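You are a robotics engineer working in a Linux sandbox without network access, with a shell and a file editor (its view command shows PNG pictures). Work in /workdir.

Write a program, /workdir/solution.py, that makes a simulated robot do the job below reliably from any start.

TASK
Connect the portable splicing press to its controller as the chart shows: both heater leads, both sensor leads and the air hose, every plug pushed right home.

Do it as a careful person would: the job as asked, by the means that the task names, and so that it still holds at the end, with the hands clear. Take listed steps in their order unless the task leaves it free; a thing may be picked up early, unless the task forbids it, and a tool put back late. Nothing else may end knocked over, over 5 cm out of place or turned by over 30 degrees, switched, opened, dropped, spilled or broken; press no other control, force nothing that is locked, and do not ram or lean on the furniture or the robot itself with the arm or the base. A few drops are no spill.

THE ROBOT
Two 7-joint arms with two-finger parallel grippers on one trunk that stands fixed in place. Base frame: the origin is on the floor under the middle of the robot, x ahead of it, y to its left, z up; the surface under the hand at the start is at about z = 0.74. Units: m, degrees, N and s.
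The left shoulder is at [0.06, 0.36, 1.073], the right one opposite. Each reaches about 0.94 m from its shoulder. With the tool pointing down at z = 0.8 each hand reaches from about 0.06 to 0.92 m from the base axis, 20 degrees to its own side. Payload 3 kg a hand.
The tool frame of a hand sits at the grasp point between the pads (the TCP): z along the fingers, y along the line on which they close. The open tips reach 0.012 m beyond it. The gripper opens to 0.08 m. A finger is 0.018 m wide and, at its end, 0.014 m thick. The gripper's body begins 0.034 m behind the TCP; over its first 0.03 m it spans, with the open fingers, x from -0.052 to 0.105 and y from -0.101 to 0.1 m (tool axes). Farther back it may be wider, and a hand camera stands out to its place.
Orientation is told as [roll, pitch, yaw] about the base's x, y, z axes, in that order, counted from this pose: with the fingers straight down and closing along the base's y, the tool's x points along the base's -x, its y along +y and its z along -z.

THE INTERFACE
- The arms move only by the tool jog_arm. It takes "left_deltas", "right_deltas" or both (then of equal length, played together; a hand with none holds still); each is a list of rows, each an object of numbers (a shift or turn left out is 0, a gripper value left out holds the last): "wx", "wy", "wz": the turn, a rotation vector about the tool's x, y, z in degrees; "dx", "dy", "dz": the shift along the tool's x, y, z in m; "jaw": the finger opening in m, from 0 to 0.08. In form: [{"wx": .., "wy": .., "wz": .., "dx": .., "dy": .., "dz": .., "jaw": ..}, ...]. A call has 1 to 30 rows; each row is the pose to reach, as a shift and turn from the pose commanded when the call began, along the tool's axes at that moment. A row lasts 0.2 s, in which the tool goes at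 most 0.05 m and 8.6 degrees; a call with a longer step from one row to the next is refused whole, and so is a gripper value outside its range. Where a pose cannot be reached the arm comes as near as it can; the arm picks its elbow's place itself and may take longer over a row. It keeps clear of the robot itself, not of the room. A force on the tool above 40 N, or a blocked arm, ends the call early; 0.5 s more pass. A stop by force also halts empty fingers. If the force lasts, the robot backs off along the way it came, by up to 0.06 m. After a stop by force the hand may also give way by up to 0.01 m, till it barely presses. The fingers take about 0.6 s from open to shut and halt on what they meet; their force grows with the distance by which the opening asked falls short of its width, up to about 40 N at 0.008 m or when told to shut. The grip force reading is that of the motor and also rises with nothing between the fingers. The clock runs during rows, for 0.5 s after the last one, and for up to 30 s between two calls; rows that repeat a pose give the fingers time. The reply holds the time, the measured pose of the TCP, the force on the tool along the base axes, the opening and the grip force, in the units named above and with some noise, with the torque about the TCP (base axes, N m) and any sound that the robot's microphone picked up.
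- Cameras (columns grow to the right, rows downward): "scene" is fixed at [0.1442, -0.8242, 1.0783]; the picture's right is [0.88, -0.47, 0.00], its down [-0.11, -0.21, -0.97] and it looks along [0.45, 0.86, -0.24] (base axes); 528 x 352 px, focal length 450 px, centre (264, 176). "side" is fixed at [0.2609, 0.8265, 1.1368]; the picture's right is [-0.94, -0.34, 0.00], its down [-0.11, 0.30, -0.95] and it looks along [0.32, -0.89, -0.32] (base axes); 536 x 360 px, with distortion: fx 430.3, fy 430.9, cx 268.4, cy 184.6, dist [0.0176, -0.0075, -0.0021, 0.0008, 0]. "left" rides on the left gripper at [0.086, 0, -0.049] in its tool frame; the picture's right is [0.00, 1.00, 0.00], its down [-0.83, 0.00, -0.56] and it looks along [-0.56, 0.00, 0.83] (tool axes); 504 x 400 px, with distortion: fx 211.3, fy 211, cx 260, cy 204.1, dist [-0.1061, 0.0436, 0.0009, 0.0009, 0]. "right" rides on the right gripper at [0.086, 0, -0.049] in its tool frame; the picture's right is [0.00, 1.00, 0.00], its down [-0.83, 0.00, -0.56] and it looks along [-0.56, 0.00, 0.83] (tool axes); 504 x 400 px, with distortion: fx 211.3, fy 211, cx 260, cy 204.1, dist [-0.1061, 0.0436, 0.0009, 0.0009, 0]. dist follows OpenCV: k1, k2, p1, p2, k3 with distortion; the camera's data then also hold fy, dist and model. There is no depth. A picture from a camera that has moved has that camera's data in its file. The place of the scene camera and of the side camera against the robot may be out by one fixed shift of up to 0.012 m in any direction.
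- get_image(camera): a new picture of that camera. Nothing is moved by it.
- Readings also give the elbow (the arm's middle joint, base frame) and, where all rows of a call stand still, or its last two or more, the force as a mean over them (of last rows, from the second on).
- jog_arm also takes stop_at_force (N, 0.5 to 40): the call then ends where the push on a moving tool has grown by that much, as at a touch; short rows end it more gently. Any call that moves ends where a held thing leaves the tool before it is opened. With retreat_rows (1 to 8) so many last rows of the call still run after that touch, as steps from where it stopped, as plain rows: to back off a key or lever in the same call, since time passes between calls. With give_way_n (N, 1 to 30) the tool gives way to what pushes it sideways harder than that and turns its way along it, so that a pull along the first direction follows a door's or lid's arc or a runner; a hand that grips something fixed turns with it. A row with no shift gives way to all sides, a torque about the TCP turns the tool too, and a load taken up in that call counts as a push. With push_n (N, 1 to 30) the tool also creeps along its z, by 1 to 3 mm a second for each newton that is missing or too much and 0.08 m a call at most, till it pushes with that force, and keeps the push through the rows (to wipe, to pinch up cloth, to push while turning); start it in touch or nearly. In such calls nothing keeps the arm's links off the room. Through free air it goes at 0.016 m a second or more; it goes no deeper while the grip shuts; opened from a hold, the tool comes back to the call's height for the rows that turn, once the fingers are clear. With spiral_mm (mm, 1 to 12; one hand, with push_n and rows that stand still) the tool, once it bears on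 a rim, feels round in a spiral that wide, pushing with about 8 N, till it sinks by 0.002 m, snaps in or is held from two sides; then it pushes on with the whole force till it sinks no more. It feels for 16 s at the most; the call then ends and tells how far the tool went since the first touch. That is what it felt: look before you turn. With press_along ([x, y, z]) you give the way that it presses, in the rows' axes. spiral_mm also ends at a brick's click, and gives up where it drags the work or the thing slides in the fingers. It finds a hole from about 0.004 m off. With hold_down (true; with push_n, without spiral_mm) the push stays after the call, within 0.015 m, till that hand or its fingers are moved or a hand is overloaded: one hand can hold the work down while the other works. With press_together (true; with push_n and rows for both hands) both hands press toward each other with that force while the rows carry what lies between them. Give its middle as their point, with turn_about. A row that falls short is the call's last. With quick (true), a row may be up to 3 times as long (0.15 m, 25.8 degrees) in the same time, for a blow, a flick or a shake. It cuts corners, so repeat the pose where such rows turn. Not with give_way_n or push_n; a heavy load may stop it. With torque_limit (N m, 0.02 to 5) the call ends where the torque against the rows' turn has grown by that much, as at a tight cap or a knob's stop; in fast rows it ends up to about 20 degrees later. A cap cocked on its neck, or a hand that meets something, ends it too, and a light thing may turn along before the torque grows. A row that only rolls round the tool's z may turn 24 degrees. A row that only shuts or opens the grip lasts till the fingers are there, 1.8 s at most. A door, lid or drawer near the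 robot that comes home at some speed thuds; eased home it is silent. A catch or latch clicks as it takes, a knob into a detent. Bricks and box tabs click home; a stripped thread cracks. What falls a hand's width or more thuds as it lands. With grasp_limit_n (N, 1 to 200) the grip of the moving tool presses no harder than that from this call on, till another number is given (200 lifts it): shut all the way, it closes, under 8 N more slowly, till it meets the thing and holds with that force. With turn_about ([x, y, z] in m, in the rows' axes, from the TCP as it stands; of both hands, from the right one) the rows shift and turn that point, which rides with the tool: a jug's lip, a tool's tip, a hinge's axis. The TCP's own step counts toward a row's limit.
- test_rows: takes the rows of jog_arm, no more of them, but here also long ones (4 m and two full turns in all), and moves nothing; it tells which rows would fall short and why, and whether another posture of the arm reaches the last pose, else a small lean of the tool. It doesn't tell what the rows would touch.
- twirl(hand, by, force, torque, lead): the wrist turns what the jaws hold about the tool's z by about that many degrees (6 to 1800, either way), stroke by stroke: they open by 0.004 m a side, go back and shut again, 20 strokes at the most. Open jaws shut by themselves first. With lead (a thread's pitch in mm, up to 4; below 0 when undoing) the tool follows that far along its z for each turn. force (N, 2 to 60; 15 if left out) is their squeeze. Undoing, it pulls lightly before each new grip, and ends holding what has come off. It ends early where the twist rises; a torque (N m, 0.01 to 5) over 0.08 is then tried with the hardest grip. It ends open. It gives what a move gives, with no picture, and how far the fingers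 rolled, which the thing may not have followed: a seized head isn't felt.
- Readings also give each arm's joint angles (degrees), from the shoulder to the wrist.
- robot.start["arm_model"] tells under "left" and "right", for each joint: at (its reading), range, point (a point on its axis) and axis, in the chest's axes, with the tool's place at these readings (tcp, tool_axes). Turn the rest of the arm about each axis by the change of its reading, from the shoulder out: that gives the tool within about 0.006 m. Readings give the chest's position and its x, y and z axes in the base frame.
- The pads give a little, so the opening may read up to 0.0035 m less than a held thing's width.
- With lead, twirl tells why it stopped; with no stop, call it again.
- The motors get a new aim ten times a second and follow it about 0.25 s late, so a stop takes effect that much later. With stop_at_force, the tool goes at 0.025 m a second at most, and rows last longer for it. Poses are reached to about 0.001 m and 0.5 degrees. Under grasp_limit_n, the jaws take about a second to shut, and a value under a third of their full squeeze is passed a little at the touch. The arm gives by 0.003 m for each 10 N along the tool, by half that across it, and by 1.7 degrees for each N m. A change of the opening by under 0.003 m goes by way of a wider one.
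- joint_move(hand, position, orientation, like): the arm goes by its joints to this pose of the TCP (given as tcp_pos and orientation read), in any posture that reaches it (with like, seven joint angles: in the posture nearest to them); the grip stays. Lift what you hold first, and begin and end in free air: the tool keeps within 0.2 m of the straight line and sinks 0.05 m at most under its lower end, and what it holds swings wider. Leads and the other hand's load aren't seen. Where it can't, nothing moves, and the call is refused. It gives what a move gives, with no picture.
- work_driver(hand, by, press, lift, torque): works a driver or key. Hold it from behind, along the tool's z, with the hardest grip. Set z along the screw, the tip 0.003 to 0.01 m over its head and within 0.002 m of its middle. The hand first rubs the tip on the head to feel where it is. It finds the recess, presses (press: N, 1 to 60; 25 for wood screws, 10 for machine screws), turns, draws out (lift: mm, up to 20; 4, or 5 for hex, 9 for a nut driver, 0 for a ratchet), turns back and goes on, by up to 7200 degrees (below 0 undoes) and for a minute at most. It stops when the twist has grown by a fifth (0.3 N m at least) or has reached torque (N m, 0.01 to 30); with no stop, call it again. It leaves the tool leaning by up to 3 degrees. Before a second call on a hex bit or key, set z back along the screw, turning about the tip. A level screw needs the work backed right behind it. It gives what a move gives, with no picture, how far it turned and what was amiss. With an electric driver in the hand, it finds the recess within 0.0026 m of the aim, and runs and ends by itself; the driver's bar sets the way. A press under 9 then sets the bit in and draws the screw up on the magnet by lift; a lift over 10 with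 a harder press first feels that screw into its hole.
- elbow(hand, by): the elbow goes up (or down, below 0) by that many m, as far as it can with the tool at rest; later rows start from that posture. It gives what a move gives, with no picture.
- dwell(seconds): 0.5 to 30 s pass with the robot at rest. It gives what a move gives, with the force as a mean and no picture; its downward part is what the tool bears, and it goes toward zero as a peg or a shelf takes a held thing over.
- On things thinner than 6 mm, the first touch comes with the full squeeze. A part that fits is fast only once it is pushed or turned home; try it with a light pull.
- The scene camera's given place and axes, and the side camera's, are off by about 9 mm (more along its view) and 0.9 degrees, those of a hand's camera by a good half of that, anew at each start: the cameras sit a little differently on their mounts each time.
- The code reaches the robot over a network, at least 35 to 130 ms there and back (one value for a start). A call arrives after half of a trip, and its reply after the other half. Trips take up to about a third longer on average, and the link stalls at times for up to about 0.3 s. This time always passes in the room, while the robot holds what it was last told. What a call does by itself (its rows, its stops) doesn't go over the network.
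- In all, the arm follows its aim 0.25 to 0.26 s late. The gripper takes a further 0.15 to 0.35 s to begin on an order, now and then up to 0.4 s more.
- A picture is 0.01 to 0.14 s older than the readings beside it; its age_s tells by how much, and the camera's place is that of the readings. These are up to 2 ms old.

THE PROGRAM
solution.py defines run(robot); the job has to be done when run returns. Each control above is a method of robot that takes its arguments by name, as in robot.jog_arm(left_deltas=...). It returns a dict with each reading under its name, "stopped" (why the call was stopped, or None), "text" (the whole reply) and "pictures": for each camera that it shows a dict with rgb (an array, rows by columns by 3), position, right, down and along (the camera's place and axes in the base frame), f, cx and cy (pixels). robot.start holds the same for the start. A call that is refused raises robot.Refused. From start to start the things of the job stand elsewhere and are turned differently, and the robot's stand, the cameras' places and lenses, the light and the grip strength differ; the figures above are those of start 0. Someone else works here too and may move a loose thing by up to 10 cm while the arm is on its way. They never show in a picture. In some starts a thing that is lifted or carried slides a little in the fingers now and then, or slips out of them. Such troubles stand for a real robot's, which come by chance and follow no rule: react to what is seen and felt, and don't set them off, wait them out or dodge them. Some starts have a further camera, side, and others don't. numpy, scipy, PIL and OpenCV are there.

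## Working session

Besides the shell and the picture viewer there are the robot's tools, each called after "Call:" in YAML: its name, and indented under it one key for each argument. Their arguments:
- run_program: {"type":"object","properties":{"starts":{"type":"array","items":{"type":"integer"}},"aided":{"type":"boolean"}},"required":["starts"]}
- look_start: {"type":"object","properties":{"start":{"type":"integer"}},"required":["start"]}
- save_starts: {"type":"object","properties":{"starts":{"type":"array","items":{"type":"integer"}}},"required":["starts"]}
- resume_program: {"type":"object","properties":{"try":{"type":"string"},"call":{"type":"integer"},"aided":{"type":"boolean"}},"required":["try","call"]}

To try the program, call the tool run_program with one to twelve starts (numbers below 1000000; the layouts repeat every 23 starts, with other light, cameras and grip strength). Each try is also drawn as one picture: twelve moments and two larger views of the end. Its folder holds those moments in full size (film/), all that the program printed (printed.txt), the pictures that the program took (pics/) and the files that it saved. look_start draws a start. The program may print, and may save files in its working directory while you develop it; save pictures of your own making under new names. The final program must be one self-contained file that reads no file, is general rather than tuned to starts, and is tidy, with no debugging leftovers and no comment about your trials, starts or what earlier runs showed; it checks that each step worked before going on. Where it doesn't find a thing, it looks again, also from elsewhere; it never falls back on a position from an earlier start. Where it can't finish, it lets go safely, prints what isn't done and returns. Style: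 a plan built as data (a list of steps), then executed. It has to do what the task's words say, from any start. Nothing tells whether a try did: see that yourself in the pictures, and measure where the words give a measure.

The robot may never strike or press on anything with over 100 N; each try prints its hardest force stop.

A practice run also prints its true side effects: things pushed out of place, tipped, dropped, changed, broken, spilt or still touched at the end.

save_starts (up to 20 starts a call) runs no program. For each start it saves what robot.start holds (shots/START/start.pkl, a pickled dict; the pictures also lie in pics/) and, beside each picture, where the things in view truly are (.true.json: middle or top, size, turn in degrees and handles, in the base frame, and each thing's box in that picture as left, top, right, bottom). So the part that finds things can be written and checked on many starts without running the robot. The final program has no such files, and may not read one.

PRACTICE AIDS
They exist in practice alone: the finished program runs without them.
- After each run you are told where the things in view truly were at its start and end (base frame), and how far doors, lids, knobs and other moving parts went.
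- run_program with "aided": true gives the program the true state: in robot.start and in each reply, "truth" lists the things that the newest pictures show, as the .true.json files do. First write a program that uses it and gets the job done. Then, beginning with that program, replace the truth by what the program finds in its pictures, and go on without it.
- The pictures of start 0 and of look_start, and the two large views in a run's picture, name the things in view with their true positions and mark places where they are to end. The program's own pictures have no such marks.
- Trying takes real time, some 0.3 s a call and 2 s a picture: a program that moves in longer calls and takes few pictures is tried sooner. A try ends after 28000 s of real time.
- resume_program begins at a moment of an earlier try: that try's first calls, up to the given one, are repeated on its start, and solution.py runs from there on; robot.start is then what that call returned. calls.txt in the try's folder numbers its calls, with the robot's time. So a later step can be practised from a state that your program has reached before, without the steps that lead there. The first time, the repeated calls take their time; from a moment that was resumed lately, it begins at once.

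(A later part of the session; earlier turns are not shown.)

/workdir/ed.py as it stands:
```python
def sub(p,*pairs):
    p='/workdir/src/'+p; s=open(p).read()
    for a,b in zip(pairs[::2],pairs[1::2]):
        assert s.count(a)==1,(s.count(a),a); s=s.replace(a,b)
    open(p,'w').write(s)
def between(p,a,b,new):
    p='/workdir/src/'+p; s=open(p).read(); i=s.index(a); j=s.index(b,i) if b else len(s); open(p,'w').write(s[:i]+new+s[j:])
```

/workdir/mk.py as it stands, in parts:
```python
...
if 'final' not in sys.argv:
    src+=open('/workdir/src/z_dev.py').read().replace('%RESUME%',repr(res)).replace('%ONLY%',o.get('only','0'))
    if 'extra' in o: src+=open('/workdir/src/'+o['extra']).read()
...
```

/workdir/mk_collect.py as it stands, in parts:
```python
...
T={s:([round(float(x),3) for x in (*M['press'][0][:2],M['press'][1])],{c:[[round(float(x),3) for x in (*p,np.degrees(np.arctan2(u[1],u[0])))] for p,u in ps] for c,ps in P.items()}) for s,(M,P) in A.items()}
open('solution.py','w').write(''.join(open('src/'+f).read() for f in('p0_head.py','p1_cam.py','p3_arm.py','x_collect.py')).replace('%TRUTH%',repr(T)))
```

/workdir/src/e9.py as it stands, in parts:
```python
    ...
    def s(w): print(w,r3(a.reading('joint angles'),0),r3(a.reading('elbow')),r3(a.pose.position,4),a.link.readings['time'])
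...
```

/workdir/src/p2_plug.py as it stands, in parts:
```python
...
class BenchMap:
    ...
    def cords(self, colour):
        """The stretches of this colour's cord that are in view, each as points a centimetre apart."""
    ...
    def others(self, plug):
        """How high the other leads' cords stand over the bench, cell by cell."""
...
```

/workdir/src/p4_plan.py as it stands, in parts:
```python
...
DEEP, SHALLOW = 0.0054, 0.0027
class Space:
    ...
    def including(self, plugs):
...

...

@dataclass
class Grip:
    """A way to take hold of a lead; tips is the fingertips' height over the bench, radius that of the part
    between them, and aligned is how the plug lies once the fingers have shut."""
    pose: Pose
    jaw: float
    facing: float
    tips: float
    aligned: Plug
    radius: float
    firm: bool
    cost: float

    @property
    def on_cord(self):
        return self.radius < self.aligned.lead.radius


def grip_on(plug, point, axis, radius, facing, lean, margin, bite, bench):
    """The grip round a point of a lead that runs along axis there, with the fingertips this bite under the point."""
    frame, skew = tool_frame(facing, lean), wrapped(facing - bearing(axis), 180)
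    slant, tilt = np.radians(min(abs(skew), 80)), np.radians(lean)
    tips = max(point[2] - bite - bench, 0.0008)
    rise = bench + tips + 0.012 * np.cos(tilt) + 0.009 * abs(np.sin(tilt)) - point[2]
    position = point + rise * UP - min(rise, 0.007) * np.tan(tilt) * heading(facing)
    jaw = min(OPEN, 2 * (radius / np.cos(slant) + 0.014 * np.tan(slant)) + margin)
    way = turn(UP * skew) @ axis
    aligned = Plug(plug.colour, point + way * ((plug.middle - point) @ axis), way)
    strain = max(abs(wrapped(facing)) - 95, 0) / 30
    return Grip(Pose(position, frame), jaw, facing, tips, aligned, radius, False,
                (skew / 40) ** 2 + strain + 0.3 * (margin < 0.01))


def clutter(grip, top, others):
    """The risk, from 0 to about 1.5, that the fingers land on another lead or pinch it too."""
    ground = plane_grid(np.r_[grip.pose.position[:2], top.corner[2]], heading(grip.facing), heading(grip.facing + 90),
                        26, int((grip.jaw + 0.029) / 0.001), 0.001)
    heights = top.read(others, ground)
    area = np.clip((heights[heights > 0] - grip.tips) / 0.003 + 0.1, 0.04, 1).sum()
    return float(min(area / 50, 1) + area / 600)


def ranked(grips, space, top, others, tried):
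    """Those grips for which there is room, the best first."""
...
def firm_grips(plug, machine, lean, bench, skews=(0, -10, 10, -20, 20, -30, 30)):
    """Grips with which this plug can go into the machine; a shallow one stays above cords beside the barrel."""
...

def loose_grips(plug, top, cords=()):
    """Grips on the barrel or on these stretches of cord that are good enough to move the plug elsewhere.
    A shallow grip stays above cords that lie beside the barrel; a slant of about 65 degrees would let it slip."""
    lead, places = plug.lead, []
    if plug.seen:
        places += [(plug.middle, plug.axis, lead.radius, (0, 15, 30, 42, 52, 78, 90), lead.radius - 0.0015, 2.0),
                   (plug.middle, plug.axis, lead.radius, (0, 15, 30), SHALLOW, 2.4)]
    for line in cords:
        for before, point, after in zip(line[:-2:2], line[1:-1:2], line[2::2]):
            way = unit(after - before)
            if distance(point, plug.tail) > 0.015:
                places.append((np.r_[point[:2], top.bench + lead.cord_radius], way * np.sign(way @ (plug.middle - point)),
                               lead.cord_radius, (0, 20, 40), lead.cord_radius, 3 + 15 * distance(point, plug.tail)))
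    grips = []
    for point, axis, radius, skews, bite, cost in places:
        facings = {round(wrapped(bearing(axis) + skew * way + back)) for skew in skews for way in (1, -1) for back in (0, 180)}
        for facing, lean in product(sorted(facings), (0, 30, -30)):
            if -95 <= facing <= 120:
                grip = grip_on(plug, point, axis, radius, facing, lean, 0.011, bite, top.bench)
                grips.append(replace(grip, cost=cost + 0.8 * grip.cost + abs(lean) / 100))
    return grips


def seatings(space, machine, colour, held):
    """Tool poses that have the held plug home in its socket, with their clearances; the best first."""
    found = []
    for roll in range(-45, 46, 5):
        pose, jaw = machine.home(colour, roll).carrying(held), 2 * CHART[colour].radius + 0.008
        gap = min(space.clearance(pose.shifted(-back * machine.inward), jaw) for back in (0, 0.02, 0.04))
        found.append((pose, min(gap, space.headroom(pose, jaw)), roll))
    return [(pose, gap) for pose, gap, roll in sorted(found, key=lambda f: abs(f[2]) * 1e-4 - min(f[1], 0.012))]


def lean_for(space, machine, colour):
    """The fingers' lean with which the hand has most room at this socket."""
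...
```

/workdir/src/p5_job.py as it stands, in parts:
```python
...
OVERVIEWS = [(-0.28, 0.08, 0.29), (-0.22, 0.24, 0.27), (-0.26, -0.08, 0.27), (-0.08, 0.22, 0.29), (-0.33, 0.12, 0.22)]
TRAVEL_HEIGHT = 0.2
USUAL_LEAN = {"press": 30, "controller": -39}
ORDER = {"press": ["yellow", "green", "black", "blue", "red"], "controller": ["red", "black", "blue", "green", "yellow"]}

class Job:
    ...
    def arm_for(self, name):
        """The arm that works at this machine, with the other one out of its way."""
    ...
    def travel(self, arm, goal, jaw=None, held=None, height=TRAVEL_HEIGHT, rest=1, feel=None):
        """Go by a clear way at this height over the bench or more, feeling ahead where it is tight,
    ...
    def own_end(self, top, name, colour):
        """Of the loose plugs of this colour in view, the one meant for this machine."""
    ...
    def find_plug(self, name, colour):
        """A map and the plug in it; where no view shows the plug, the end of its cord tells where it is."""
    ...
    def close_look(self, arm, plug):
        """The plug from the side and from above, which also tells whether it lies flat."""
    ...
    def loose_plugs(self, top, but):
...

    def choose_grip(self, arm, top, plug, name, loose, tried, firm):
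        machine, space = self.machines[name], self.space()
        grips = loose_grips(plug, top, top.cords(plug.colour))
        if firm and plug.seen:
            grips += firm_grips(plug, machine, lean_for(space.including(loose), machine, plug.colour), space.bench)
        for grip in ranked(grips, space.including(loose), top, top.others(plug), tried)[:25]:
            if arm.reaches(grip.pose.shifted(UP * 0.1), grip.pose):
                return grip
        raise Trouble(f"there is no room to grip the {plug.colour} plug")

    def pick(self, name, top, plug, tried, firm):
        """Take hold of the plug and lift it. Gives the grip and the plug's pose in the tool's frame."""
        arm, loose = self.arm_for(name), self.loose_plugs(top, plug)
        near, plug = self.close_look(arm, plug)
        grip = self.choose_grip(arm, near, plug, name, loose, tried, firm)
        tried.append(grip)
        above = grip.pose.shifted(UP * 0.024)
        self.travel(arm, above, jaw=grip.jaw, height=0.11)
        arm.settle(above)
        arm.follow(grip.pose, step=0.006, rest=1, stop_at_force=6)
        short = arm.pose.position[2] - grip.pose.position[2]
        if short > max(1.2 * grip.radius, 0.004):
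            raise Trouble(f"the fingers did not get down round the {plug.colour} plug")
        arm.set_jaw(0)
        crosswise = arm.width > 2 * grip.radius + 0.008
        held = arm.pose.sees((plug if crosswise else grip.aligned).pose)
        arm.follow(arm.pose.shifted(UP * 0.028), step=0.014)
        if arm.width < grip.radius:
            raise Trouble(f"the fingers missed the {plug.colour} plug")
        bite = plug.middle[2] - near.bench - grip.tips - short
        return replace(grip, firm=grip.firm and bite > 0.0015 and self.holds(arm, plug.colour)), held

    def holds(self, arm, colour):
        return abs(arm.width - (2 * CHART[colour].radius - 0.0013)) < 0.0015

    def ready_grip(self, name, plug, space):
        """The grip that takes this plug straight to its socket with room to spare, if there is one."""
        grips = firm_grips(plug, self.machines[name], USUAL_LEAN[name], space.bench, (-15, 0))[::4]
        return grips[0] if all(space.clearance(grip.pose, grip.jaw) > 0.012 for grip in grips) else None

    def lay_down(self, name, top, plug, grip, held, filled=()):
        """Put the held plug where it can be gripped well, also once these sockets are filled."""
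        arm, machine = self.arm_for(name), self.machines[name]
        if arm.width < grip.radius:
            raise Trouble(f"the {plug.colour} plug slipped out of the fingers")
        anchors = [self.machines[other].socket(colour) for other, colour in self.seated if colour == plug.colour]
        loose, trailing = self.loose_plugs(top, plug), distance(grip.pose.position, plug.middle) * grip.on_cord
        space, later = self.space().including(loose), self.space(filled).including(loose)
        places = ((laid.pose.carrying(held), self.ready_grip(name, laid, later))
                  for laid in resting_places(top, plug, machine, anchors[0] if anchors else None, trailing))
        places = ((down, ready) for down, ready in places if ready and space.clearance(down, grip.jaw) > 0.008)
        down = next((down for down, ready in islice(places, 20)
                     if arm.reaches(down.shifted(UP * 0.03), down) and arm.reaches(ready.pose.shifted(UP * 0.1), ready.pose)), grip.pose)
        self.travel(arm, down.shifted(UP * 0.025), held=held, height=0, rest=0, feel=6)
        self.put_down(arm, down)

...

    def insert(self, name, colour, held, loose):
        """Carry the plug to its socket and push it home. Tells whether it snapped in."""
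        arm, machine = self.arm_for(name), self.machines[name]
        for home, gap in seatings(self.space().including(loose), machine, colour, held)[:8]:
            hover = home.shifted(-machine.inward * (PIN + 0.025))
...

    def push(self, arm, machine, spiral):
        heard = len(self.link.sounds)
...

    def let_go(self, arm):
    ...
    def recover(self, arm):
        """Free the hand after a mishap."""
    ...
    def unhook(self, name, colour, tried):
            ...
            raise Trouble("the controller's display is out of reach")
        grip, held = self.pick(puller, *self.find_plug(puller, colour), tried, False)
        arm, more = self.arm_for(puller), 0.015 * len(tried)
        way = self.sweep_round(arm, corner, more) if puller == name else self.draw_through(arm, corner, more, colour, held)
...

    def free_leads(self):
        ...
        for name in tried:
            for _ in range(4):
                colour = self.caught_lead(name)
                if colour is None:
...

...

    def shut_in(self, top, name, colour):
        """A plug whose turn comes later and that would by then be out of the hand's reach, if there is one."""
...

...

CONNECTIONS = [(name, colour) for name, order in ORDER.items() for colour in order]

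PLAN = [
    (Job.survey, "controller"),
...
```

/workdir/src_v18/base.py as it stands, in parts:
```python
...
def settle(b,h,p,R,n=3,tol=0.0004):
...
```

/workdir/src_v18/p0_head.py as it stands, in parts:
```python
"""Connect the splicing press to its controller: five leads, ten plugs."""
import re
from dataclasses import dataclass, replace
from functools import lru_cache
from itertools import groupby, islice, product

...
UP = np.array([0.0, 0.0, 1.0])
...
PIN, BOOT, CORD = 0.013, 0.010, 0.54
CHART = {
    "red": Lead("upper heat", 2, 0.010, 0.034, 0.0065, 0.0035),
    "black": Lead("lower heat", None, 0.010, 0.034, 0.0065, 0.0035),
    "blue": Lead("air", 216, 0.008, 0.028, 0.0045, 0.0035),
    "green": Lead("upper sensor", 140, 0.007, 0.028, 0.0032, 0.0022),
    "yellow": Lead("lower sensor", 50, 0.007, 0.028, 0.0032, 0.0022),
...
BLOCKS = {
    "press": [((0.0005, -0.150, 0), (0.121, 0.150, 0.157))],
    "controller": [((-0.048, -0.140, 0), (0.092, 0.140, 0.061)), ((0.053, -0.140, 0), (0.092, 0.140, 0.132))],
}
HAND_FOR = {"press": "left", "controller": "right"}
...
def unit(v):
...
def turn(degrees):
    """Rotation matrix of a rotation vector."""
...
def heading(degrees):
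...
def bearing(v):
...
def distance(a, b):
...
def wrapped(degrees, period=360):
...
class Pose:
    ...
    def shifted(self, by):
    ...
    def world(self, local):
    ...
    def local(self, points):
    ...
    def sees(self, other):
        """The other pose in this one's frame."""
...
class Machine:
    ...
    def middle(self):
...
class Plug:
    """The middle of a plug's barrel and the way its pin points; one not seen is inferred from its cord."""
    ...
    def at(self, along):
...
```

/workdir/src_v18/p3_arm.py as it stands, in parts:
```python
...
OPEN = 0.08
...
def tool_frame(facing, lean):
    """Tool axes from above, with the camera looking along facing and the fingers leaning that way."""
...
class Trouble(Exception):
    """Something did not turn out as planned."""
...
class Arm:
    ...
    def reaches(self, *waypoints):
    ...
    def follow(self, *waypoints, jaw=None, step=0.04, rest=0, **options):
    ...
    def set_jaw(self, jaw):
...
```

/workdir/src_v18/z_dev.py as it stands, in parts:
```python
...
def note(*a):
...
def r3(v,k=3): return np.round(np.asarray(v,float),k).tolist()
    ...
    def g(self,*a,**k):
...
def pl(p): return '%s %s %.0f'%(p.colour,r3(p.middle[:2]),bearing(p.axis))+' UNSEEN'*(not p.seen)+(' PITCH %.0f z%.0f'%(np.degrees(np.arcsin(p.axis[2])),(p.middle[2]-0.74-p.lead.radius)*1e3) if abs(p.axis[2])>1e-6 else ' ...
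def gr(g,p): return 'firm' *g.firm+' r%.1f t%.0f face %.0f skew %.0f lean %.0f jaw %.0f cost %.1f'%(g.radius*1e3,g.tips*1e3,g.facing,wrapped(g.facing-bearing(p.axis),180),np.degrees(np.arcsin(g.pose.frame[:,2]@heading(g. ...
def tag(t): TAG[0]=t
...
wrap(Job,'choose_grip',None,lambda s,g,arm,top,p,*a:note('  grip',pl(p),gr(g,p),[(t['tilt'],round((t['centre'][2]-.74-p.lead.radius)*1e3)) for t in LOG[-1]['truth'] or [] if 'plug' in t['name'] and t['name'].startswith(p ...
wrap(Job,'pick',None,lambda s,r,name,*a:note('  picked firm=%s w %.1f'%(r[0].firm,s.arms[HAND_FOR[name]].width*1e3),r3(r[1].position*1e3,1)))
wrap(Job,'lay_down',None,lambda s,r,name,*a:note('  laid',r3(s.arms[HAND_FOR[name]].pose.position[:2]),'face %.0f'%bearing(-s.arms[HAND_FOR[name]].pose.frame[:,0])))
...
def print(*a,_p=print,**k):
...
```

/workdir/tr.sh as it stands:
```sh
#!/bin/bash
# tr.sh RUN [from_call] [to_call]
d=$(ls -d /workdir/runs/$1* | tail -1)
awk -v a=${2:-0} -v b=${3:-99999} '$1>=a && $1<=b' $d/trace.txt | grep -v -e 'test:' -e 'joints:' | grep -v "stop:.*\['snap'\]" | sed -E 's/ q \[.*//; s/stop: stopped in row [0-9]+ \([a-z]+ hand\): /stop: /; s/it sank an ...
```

```bash
cd /workdir && python - <<'E'
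from ed import *
between('p4_plan.py','@dataclass\nclass Grip','def clutter','''@dataclass
class Grip:
    """A way to take hold of a lead; tips is the fingertips' height over the bench, radius that of the part
    between them, and aligned is how the plug lies once the fingers have shut. With a stroke, the shut fingers
    rake the lead back by that much instead."""
    pose: Pose
    jaw: float
    facing: float
    tips: float
    aligned: Plug
    radius: float
    cost: float
    firm: bool = False
    stroke: float = 0.0

    @property
    def on_cord(self):
        return self.radius < self.aligned.lead.radius


def grip_on(plug, point, axis, radius, facing, lean, margin, bite, bench):
    """The grip round a point of a lead that runs along axis there, with the fingertips this bite under the point."""
    frame, skew = tool_frame(facing, lean), wrapped(facing - bearing(axis), 180)
    slant, tilt = np.radians(min(abs(skew), 80)), np.radians(lean)
    tips = max(point[2] - bite - bench, 0.0008)
    rise = bench + tips + 0.012 * np.cos(tilt) + 0.009 * abs(np.sin(tilt)) - point[2]
    position = point + rise * UP - min(rise, 0.007) * np.tan(tilt) * heading(facing)
    jaw = min(OPEN, 2 * (radius / np.cos(slant) + 0.014 * np.tan(slant)) + margin)
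    way = turn(UP * skew) @ axis
    aligned = Plug(plug.colour, point + way * ((plug.middle - point) @ axis), way)
    strain = max(abs(wrapped(facing)) - 95, 0) / 30
    return Grip(Pose(position, frame), jaw, facing, tips, aligned, radius, (skew / 40) ** 2 + strain + 0.3 * (margin < 0.01))


''')
between('p4_plan.py','def loose_grips','def seatings','''def cord_places(plug, top):
    """Points of the plug's cord, each with the cord's direction there, towards the plug."""
    for line in top.cords(plug.colour):
        for before, point, after in zip(line[:-2:2], line[1:-1:2], line[2::2]):
            way = unit(after - before)
            if distance(point, plug.tail) > 0.015:
                yield np.r_[point[:2], top.bench + plug.lead.cord_radius], way * np.sign(way @ (plug.middle - point))


def loose_grips(plug, top, on_cord=()):
    """Grips on the barrel or at these places on the cord that are good enough to move the plug elsewhere.
    A slant of about 65 degrees would let the barrel slip."""
    lead, places = plug.lead, []
    if plug.seen:
        places += [(plug.middle, plug.axis, lead.radius, (0, 15, 30, 42, 52, 78, 90), lead.radius - 0.0015, 2.0),
                   (plug.middle, plug.axis, lead.radius, (0, 15, 30), SHALLOW, 2.4)]
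    places += [(point, axis, lead.cord_radius, (0, 20, 40), lead.cord_radius, 3 + 15 * distance(point, plug.tail))
               for point, axis in on_cord]
    grips = []
    for point, axis, radius, skews, bite, cost in places:
        facings = {round(wrapped(bearing(axis) + skew * way + back)) for skew in skews for way in (1, -1) for back in (0, 180)}
        for facing, lean in product(sorted(facings), (0, 30, -30)):
            if -95 <= facing <= 120:
                grip = grip_on(plug, point, axis, radius, facing, lean, 0.011, bite, top.bench)
                grips.append(replace(grip, cost=cost + 0.8 * grip.cost + abs(lean) / 100 + 2 * (grip.jaw == OPEN)))
    return grips


def rakes(plug, space, on_cord):
    """Ways to draw a lead that lies close along a machine's front out into the open."""
    lead, found = plug.lead, []
    places = [(plug.at(-0.004), plug.axis, lead.radius, 4.0)] * plug.seen
    places += [(point, axis, lead.cord_radius, 5 + 15 * distance(point, plug.tail)) for point, axis in on_cord]
    for (point, axis, radius, cost), machine in product(places, space.machines):
        low, high = BLOCKS[machine.name][0]
        depth, side, _ = machine.pose.local(point) - [low[0], 0, 0]
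        if not (-0.055 < depth < 0 and abs(side) < high[1] + 0.04 and abs(axis @ heading(machine.yaw)) < 0.7):
            continue
        tips = max(radius - 0.004, 0.0008)
        for slew, lean, past in product((0, 12, -12), (20, 30), (1.6, 1.1, 0.6)):
            facing = machine.yaw + slew
            corner = np.r_[point[:2], space.bench + tips] + past * radius * heading(facing)
            pose = Pose(corner, tool_frame(facing, lean))
            found.append(Grip(Pose(pose.world([-0.009, 0, -0.012]), pose.frame), 0.0, facing, tips, plug, radius,
                              cost + abs(slew) / 100 + lean / 100 + (1.6 - past) / 2, stroke=0.07 + depth + past * radius))
    return found


''')
between('p5_job.py','    def choose_grip','    def holds','''    def choose_grip(self, arm, top, plug, name, loose, tried, firm):
        machine, space, on_cord = self.machines[name], self.space(), list(cord_places(plug, top))
        grips = loose_grips(plug, top, on_cord) + rakes(plug, space, on_cord)
        if firm and plug.seen:
            grips += firm_grips(plug, machine, lean_for(space.including(loose), machine, plug.colour), space.bench)
        for grip in ranked(grips, space.including(loose), top, top.others(plug), tried)[:25]:
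            if arm.reaches(grip.pose.shifted(UP * 0.1), grip.pose):
                return grip
        raise Trouble(f"there is no room to grip the {plug.colour} plug")

    def pick(self, name, top, plug, tried, firm):
        """Take hold of the plug and lift it. Gives the grip and the plug's pose in the tool's frame,
        or nothing if the plug had to be raked out first."""
        arm, loose = self.arm_for(name), self.loose_plugs(top, plug)
        near, plug = self.close_look(arm, plug)
        grip = self.choose_grip(arm, near, plug, name, loose, tried, firm)
        tried.append(grip)
        above = grip.pose.shifted(UP * 0.024)
        self.travel(arm, above, jaw=grip.jaw, height=0.11)
        arm.settle(above)
        arm.follow(grip.pose, step=0.006, rest=1, stop_at_force=6)
        if grip.stroke:
            return self.rake(arm, grip)
        short = arm.pose.position[2] - grip.pose.position[2]
        if short > max(1.2 * grip.radius, 0.004):
            raise Trouble(f"the fingers did not get down round the {plug.colour} plug")
        arm.set_jaw(0)
        crosswise = arm.width > 2 * grip.radius + 0.008
        held = arm.pose.sees((plug if crosswise else grip.aligned).pose)
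        arm.follow(arm.pose.shifted(UP * 0.028), step=0.014)
        if arm.width < grip.radius:
            raise Trouble(f"the fingers missed the {plug.colour} plug")
        bite = plug.middle[2] - near.bench - grip.tips - short
        return replace(grip, firm=grip.firm and bite > 0.0015 and self.holds(arm, plug.colour)), held

    def rake(self, arm, grip):
        back = -heading(grip.facing)
        arm.follow(arm.pose.shifted(back * grip.stroke), step=0.006, stop_at_force=6)
        arm.follow(arm.pose.shifted(UP * 0.04 + back * 0.01), step=0.015, stop_at_force=15)

''')
between('p5_job.py','    def insert','    def push','''    def choose_seating(self, arm, machine, colour, held, loose):
        """The tool's pose with the plug home; if it can be, one that leaves the wrist some way to go."""
        homes = [home for home, gap in seatings(self.space().including(loose), machine, colour, held) if gap > 0.002]
        tight = [home for home, gap in seatings(self.space().including(loose), machine, colour, held) if gap > -0.003]
        for home, spare in [(home, 9) for home in homes] + [(home, 0) for home in tight[:8]]:
            flatter = Pose(home.position, turn(spare * unit(np.cross(home.frame[:, 2], UP))) @ home.frame)
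            if arm.reaches(home.shifted(-machine.inward * HOVER), home, flatter):
                return home
        return None

    def insert(self, name, colour, held, loose):
        """Carry the plug to its socket and push it home, or else bring it back. Tells whether it snapped in."""
        arm, machine = self.arm_for(name), self.machines[name]
        lifted, home = arm.pose, self.choose_seating(arm, machine, colour, held, loose)
        if home is None:
            return False
        with suppress(Trouble):
            self.travel(arm, home.shifted(-machine.inward * HOVER), held=held, height=0.07, feel=12)
            if any(self.holds(arm, colour) and self.plug_in(arm, machine, home, spiral) for spiral in (6, 10)):
                return True
        self.travel(arm, lifted, held=held, height=0.07, feel=12)
        return False

    def plug_in(self, arm, machine, home, spiral):
        """Feel for the hole and push; a plug that jams in it is gripped anew, which lets it straighten."""
        mouth = home.shifted(-machine.inward * (PIN + 0.005))
        if not arm.follow(mouth, step=0.006, rest=1, stop_at_force=5):
            arm.settle(mouth)
        if self.push(arm, machine, spiral):
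            return True
        if (home.position - arm.pose.position) @ machine.inward < PIN / 2:
            arm.set_jaw(arm.width + 0.005)
            arm.set_jaw(0)
            if self.push(arm, machine, 1):
                return True
        arm.follow(arm.pose.shifted(machine.inward * ((home.position - arm.pose.position) @ machine.inward - HOVER)), step=0.008)
        return False

''')
sub('p5_job.py','''        homes = [home for home, gap in seatings(self.space().including(loose), machine, colour, held) if gap > 0.002]
        tight = [home for home, gap in seatings(self.space().including(loose), machine, colour, held) if gap > -0.003]
        for home, spare in [(home, 9) for home in homes] + [(home, 0) for home in tight[:8]]:
''','''        homes = seatings(self.space().including(loose), machine, colour, held)
        easy = [(home, 9) for home, gap in homes if gap > 0.002]
        for home, spare in easy + [(home, 0) for home, gap in homes[:8] if gap > -0.003]:
''','TRAVEL_HEIGHT = 0.2\n','TRAVEL_HEIGHT = 0.2\nHOVER = PIN + 0.025\n',
'''        grip, held = self.pick(puller, *self.find_plug(puller, colour), tried, False)
''','''        picked = self.pick(puller, *self.find_plug(puller, colour), tried, False)
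        if not picked:
            return
        grip, held = picked
''','for _ in range(4):\n                colour = self.caught','for _ in range(6):\n                colour = self.caught')
between('p5_job.py','    def shut_in','\n\nCONNECTIONS','''    def shut_in(self, top, name, colour, spared):
        """A plug whose turn comes later and that would by then be out of the hand's reach, if there is one,
        with the sockets that will be filled by then."""
        order = ORDER[name]
        for k in range(order.index(colour) + 1, len(order)):
            plug, filled = self.own_end(top, name, order[k]), [(name, earlier) for earlier in order[:k]]
            if plug is None or plug.colour in spared or (name, plug.colour) in self.seated:
                continue
            firm = firm_grips(plug, self.machines[name], USUAL_LEAN[name], top.bench)
            sure = [grip for grip in loose_grips(plug, top) if grip.cost < 3.6]
            if not ranked(firm, self.space(filled), None, None, []) and not ranked(sure, self.space([(name, colour)]), None, None, []):
                return plug, filled
        return None

    def handle(self, name, top, plug, tried, filled):
        """Put the plug into its socket if its turn has come and the grip allows, or else in a better place."""
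        picked = self.pick(name, top, plug, tried, not filled)
        if not picked:
            return
        grip, held = picked
        if grip.firm and self.insert(name, plug.colour, held, self.loose_plugs(top, plug)):
            self.seated.add((name, plug.colour))
            self.let_go(self.arm_for(name))
        else:
            self.lay_down(name, top, plug, grip, held, filled)

    def connect(self, name, colour):
        tries, tried = Counter(), {other: [] for other in CHART}
        while (name, colour) not in self.seated:
            if tries[colour] == 12:
                raise Trouble(f"the {colour} plug would not go into the {name}")
            handled = colour
            try:
                top, plug = self.find_plug(name, colour)
                spared = [other for other in tries if tries[other] >= 4]
                plug, filled = self.shut_in(top, name, colour, spared) or (plug, ())
                handled = plug.colour
                self.handle(name, top, plug, tried[handled], filled)
            except Trouble as trouble:
                print(f"{trouble}; trying again")
                self.recover(self.arms[HAND_FOR[name]])
            tries[handled] += 1
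''')
sub('p5_job.py','def lay_down(self, name, top, plug, grip, held, filled=()):','def lay_down(self, name, top, plug, grip, held, filled):')
sub('p0_head.py','import re\n','import re\nfrom collections import Counter\nfrom contextlib import suppress\n')
sub('z_dev.py',"lambda s,r,name,*a:note('  picked","lambda s,r,name,*a:note('  raked',r3(s.arms[HAND_FOR[name]].pose.position)) if not r else note('  picked",
"def gr(g,p): return 'firm' *g.firm+","def gr(g,p): return 'firm' *g.firm+'RAKE'*(g.stroke>0)+")
E
grep -n "loose_grips\|\.cords(" *.py src/p*.py | grep -v "^solution" | cut -c1-150; python mk.py resume=017_start32:10 only=14
```

```text
t_grip.py:17:            Lg=ranked(loose_grips(p,top,top.cords(p.colour)),sp,top,o,[])
t_off.py:15:                g=ranked(loose_grips(p,top)+firm_grips(p,m,lean,sp.bench),sp.including(loose),top,top.others(p),[])[0]; t2=time.process_ti
src/p2_plug.py:154:        for line, way in product(self.cords(colour), (1, -1)):
src/p4_plan.py:137:    for line in top.cords(plug.colour):
src/p4_plan.py:144:def loose_grips(plug, top, on_cord=()):
src/p5_job.py:189:        grips = loose_grips(plug, top, on_cord) + rakes(plug, space, on_cord)
src/p5_job.py:398:            sure = [grip for grip in loose_grips(plug, top) if grip.cost < 3.6]
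resume at call 206
```

Call:
resume_program:
  try: "017_start32"
  call: 206
  aided: true

```text
start 32: the program ran to its end; ended at 369 s after 11 calls; force stops 0; side effects: none; picture: runs/020_start32/film.png
truly, at the start (base frame, m): red heater lead middle [0.671, 0.007, 0.744]; red heater plug middle [0.651, 0.303, 0.75], turned 4.0 degrees; red heater plug middle [0.691, -0.289, 0.75], turned -176.0 degrees; black heater lead middle [0.588, 0.019, 0.744]; black heater plug middle [0.56, 0.314, 0.75], turned 6.0 degrees; black heater plug middle [0.615, -0.276, 0.75], turned -175.0 degrees; blue air hose middle [0.742, -0.001, 0.744]; blue air plug middle [0.725, 0.292, 0.748], turned -177.0 degrees; blue air plug middle [0.759, -0.294, 0.748], turned -177.0 degrees; green sensor lead middle [0.558, -0.148, 0.743]; green sensor plug middle [0.541, 0.144, 0.747], turned 9.0 degrees; green sensor plug middle [0.556, -0.442, 0.747], turned 179.0 degrees; yellow sensor lead middle [0.649, -0.077, 0.743]; yellow sensor plug middle [0.62, 0.215, 0.747], turned 6.0 degrees; yellow sensor plug middle [0.676, -0.369, 0.747], turned -175.0 degrees; portable splicing press middle [0.819, 0.102, 0.824], turned -91.0 degrees
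truly, at the end (base frame, m): red heater lead middle [0.73, 0.029, 0.812]; red heater plug middle [0.746, 0.208, 0.84], turned -90.0 degrees; red heater plug middle [0.865, -0.125, 0.818], turned 179.0 degrees; black heater lead middle [0.616, -0.061, 0.767]; black heater plug middle [0.745, 0.158, 0.785], turned -91.0 degrees; black heater plug middle [0.623, -0.345, 0.75], turned -158.0 degrees; blue air hose middle [0.708, -0.02, 0.797]; blue air plug middle [0.746, 0.103, 0.88], turned 89.0 degrees; blue air plug middle [0.767, -0.249, 0.748], turned 171.0 degrees; green sensor lead middle [0.604, -0.15, 0.766]; green sensor plug middle [0.745, 0.048, 0.84], turned -90.0 degrees; green sensor plug middle [0.552, -0.431, 0.747], turned 180.0 degrees; yellow sensor lead middle [0.642, -0.148, 0.754]; yellow sensor plug middle [0.744, -0.002, 0.785], turned -89.0 degrees; yellow sensor plug middle [0.675, -0.418, 0.747], turned 176.0 degrees; press controller middle [0.873, -0.231, 0.806], turned -98.0 degrees
: after(self,r,*a,**k)
              ~~~~~^^^^^^^^^^^^^^^
  File "solution.py", line 1527, in <lambda>
    wrap(Job,'choose_grip',None,lambda s,g,arm,top,p,*a:note('  grip',pl(p),gr(g,p),[(t['tilt'],round((t['centre'][2]-.74-p.lead.radius)*1e3)) for t in LOG[-1]['truth'] or [] if 'plug' in t['name'] and t['name'].startswith(p.colour) and distance(t['centre'],p.middle)<0.03]))
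                                                                            ~~^^^^^
  File "solution.py", line 1514, in gr
    def gr(g,p): return 'firm' *g.firm+'RAKE'*(g.stroke>0)+' r%.1f t%.0f face %.0f skew %.0f lean %.0f jaw %.0f cost %.1f'%(g.radius*1e3,g.tips*1e3,g.facing,wrapped(g.facing-bearing(p.axis),180),np.degrees(np.arcsin(g.pose.frame[:,2]@heading(g.facing))),g.jaw*1e3,g.cost)
                                       ~~~~~~^^~~~~~~~~~~~
TypeError: can't multiply sequence by non-int of type 'numpy.bool'

seated 6 pops 0 real 23
```

```bash
cd /workdir && python - <<'E'
from ed import *
sub('z_dev.py',"'RAKE'*(g.stroke>0)","'RAKE'*bool(g.stroke>0)")
E
python mk.py resume=017_start32:10 only=14
```

```text
resume at call 206
```

Call:
resume_program:
  try: "017_start32"
  call: 206
  aided: true

```text
start 32: the program ran to its end; ended at 620 s after 142 calls; force stops 0; side effects: none; picture: runs/021_start32/film.png
truly, at the start (base frame, m): red heater lead middle [0.671, 0.007, 0.744]; red heater plug middle [0.651, 0.303, 0.75], turned 4.0 degrees; red heater plug middle [0.691, -0.289, 0.75], turned -176.0 degrees; black heater lead middle [0.588, 0.019, 0.744]; black heater plug middle [0.56, 0.314, 0.75], turned 6.0 degrees; black heater plug middle [0.615, -0.276, 0.75], turned -175.0 degrees; blue air hose middle [0.742, -0.001, 0.744]; blue air plug middle [0.725, 0.292, 0.748], turned -177.0 degrees; blue air plug middle [0.759, -0.294, 0.748], turned -177.0 degrees; green sensor lead middle [0.558, -0.148, 0.743]; green sensor plug middle [0.541, 0.144, 0.747], turned 9.0 degrees; green sensor plug middle [0.556, -0.442, 0.747], turned 179.0 degrees; yellow sensor lead middle [0.649, -0.077, 0.743]; yellow sensor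 plug middle [0.62, 0.215, 0.747], turned 6.0 degrees; yellow sensor plug middle [0.676, -0.369, 0.747], turned -175.0 degrees; portable splicing press middle [0.819, 0.102, 0.824], turned -91.0 degrees
truly, at the end (base frame, m): red heater lead middle [0.73, 0.031, 0.814]; black heater lead middle [0.746, -0.017, 0.85]; black heater plug middle [0.745, 0.158, 0.785], turned -89.0 degrees; black heater plug middle [0.858, -0.176, 0.818], turned 164.0 degrees; blue air hose middle [0.758, -0.047, 0.836]; blue air plug middle [0.746, 0.103, 0.88], turned 85.0 degrees; blue air plug middle [0.851, -0.228, 0.815], turned 72.0 degrees; green sensor lead middle [0.751, -0.105, 0.802]; green sensor plug middle [0.745, 0.048, 0.84], turned -89.0 degrees; green sensor plug middle [0.843, -0.279, 0.815], turned 128.0 degrees; yellow sensor lead middle [0.745, -0.157, 0.795]; yellow sensor plug middle [0.744, -0.002, 0.785], turned -92.0 degrees; yellow sensor plug middle [0.837, -0.331, 0.815], turned 144.0 degrees; press controller middle [0.873, -0.231, 0.806], turned -98.0 degrees; connection chart middle [1.084, -0.05, 1.013], turned -90.0 degrees; portable splicing press middle [0.819, 0.102, 0.824], turned -91.0 degrees
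seated 10 pops 0 real 918
```

```bash
cd /workdir && ./tr.sh 021 | grep -v "lifted\|mouth" | cut -c1-150; grep -h "  insert" runs/021*/trace.txt | cut -c30-
```

```text
206 STEP 10 connect controller black
217 grip blue [0.767,-0.247] -99 RAKE r8.0 t4 face -8 skew -88 lean 20 jaw 0 cost 5.0 [(90,0)]
224 raked [0.725,-0.237,0.799]
233 grip black [0.624,-0.343] -68 firm r10.0 t5 face 92 skew -20 lean -39 jaw 44 cost 0.2 [(90,0)]
240 picked firm=True w 18.7 [11.0,-0.0,21.1]
248 insert True [-0.8,0.2,-1.6] w 18.6
250 STEP 11 connect controller blue
260 grip blue [0.723,-0.251] -112 r8.0 t2 face 26 skew -42 lean 30 jaw 58 cost 3.2 [(90,0)]
267 picked firm=False w 14.8 [13.4,0.4,2.1]
273 laid [0.581,-0.235] face 82
283 grip blue [0.576,-0.237] -128 firm r8.0 t3 face 52 skew 0 lean -39 jaw 29 cost 0.0 [(90,0)]
290 picked firm=True w 14.8 [10.1,0.4,21.1]
296 insert True [-0.1,-0.2,-0.8] w 14.8
298 STEP 12 connect controller green
307 grip green [0.553,-0.425] -110 firm r7.0 t2 face 70 skew 0 lean -39 jaw 27 cost 0.0 [(90,0)]
314 picked firm=True w 13.0 [11.1,0.1,21.1]
323 insert True [-0.7,-1.9,-0.4] w 12.8
325 STEP 13 connect controller yellow
334 grip yellow [0.677,-0.419] -89 firm r7.0 t2 face 101 skew 10 lean -39 jaw 32 cost 0.3 [(90,0)]
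340 picked firm=True w 12.8 [10.6,0.5,20.8]
346 insert True [-0.0,-0.4,-1.9] w 12.8
348 END
(mm) lat/up/in [-0.8, 0.2, -1.6] w 18.6 q [44.0, 68.0, -42.0, 87.0, -8.0, -10.0, 57.0]
(mm) lat/up/in [-0.1, -0.2, -0.8] w 14.8 q [40.0, 65.0, -41.0, 92.0, -17.0, -15.0, 60.0]
(mm) lat/up/in [-0.7, -1.9, -0.4] w 12.8 q [33.0, 61.0, -33.0, 97.0, -0.0, -19.0, 37.0]
(mm) lat/up/in [-0.0, -0.4, -1.9] w 12.8 q [16.0, 56.0, -12.0, 98.0, 16.0, -25.0, 4.0]
```

```bash
cd /workdir && python mk.py
```

```text
(no output)
```

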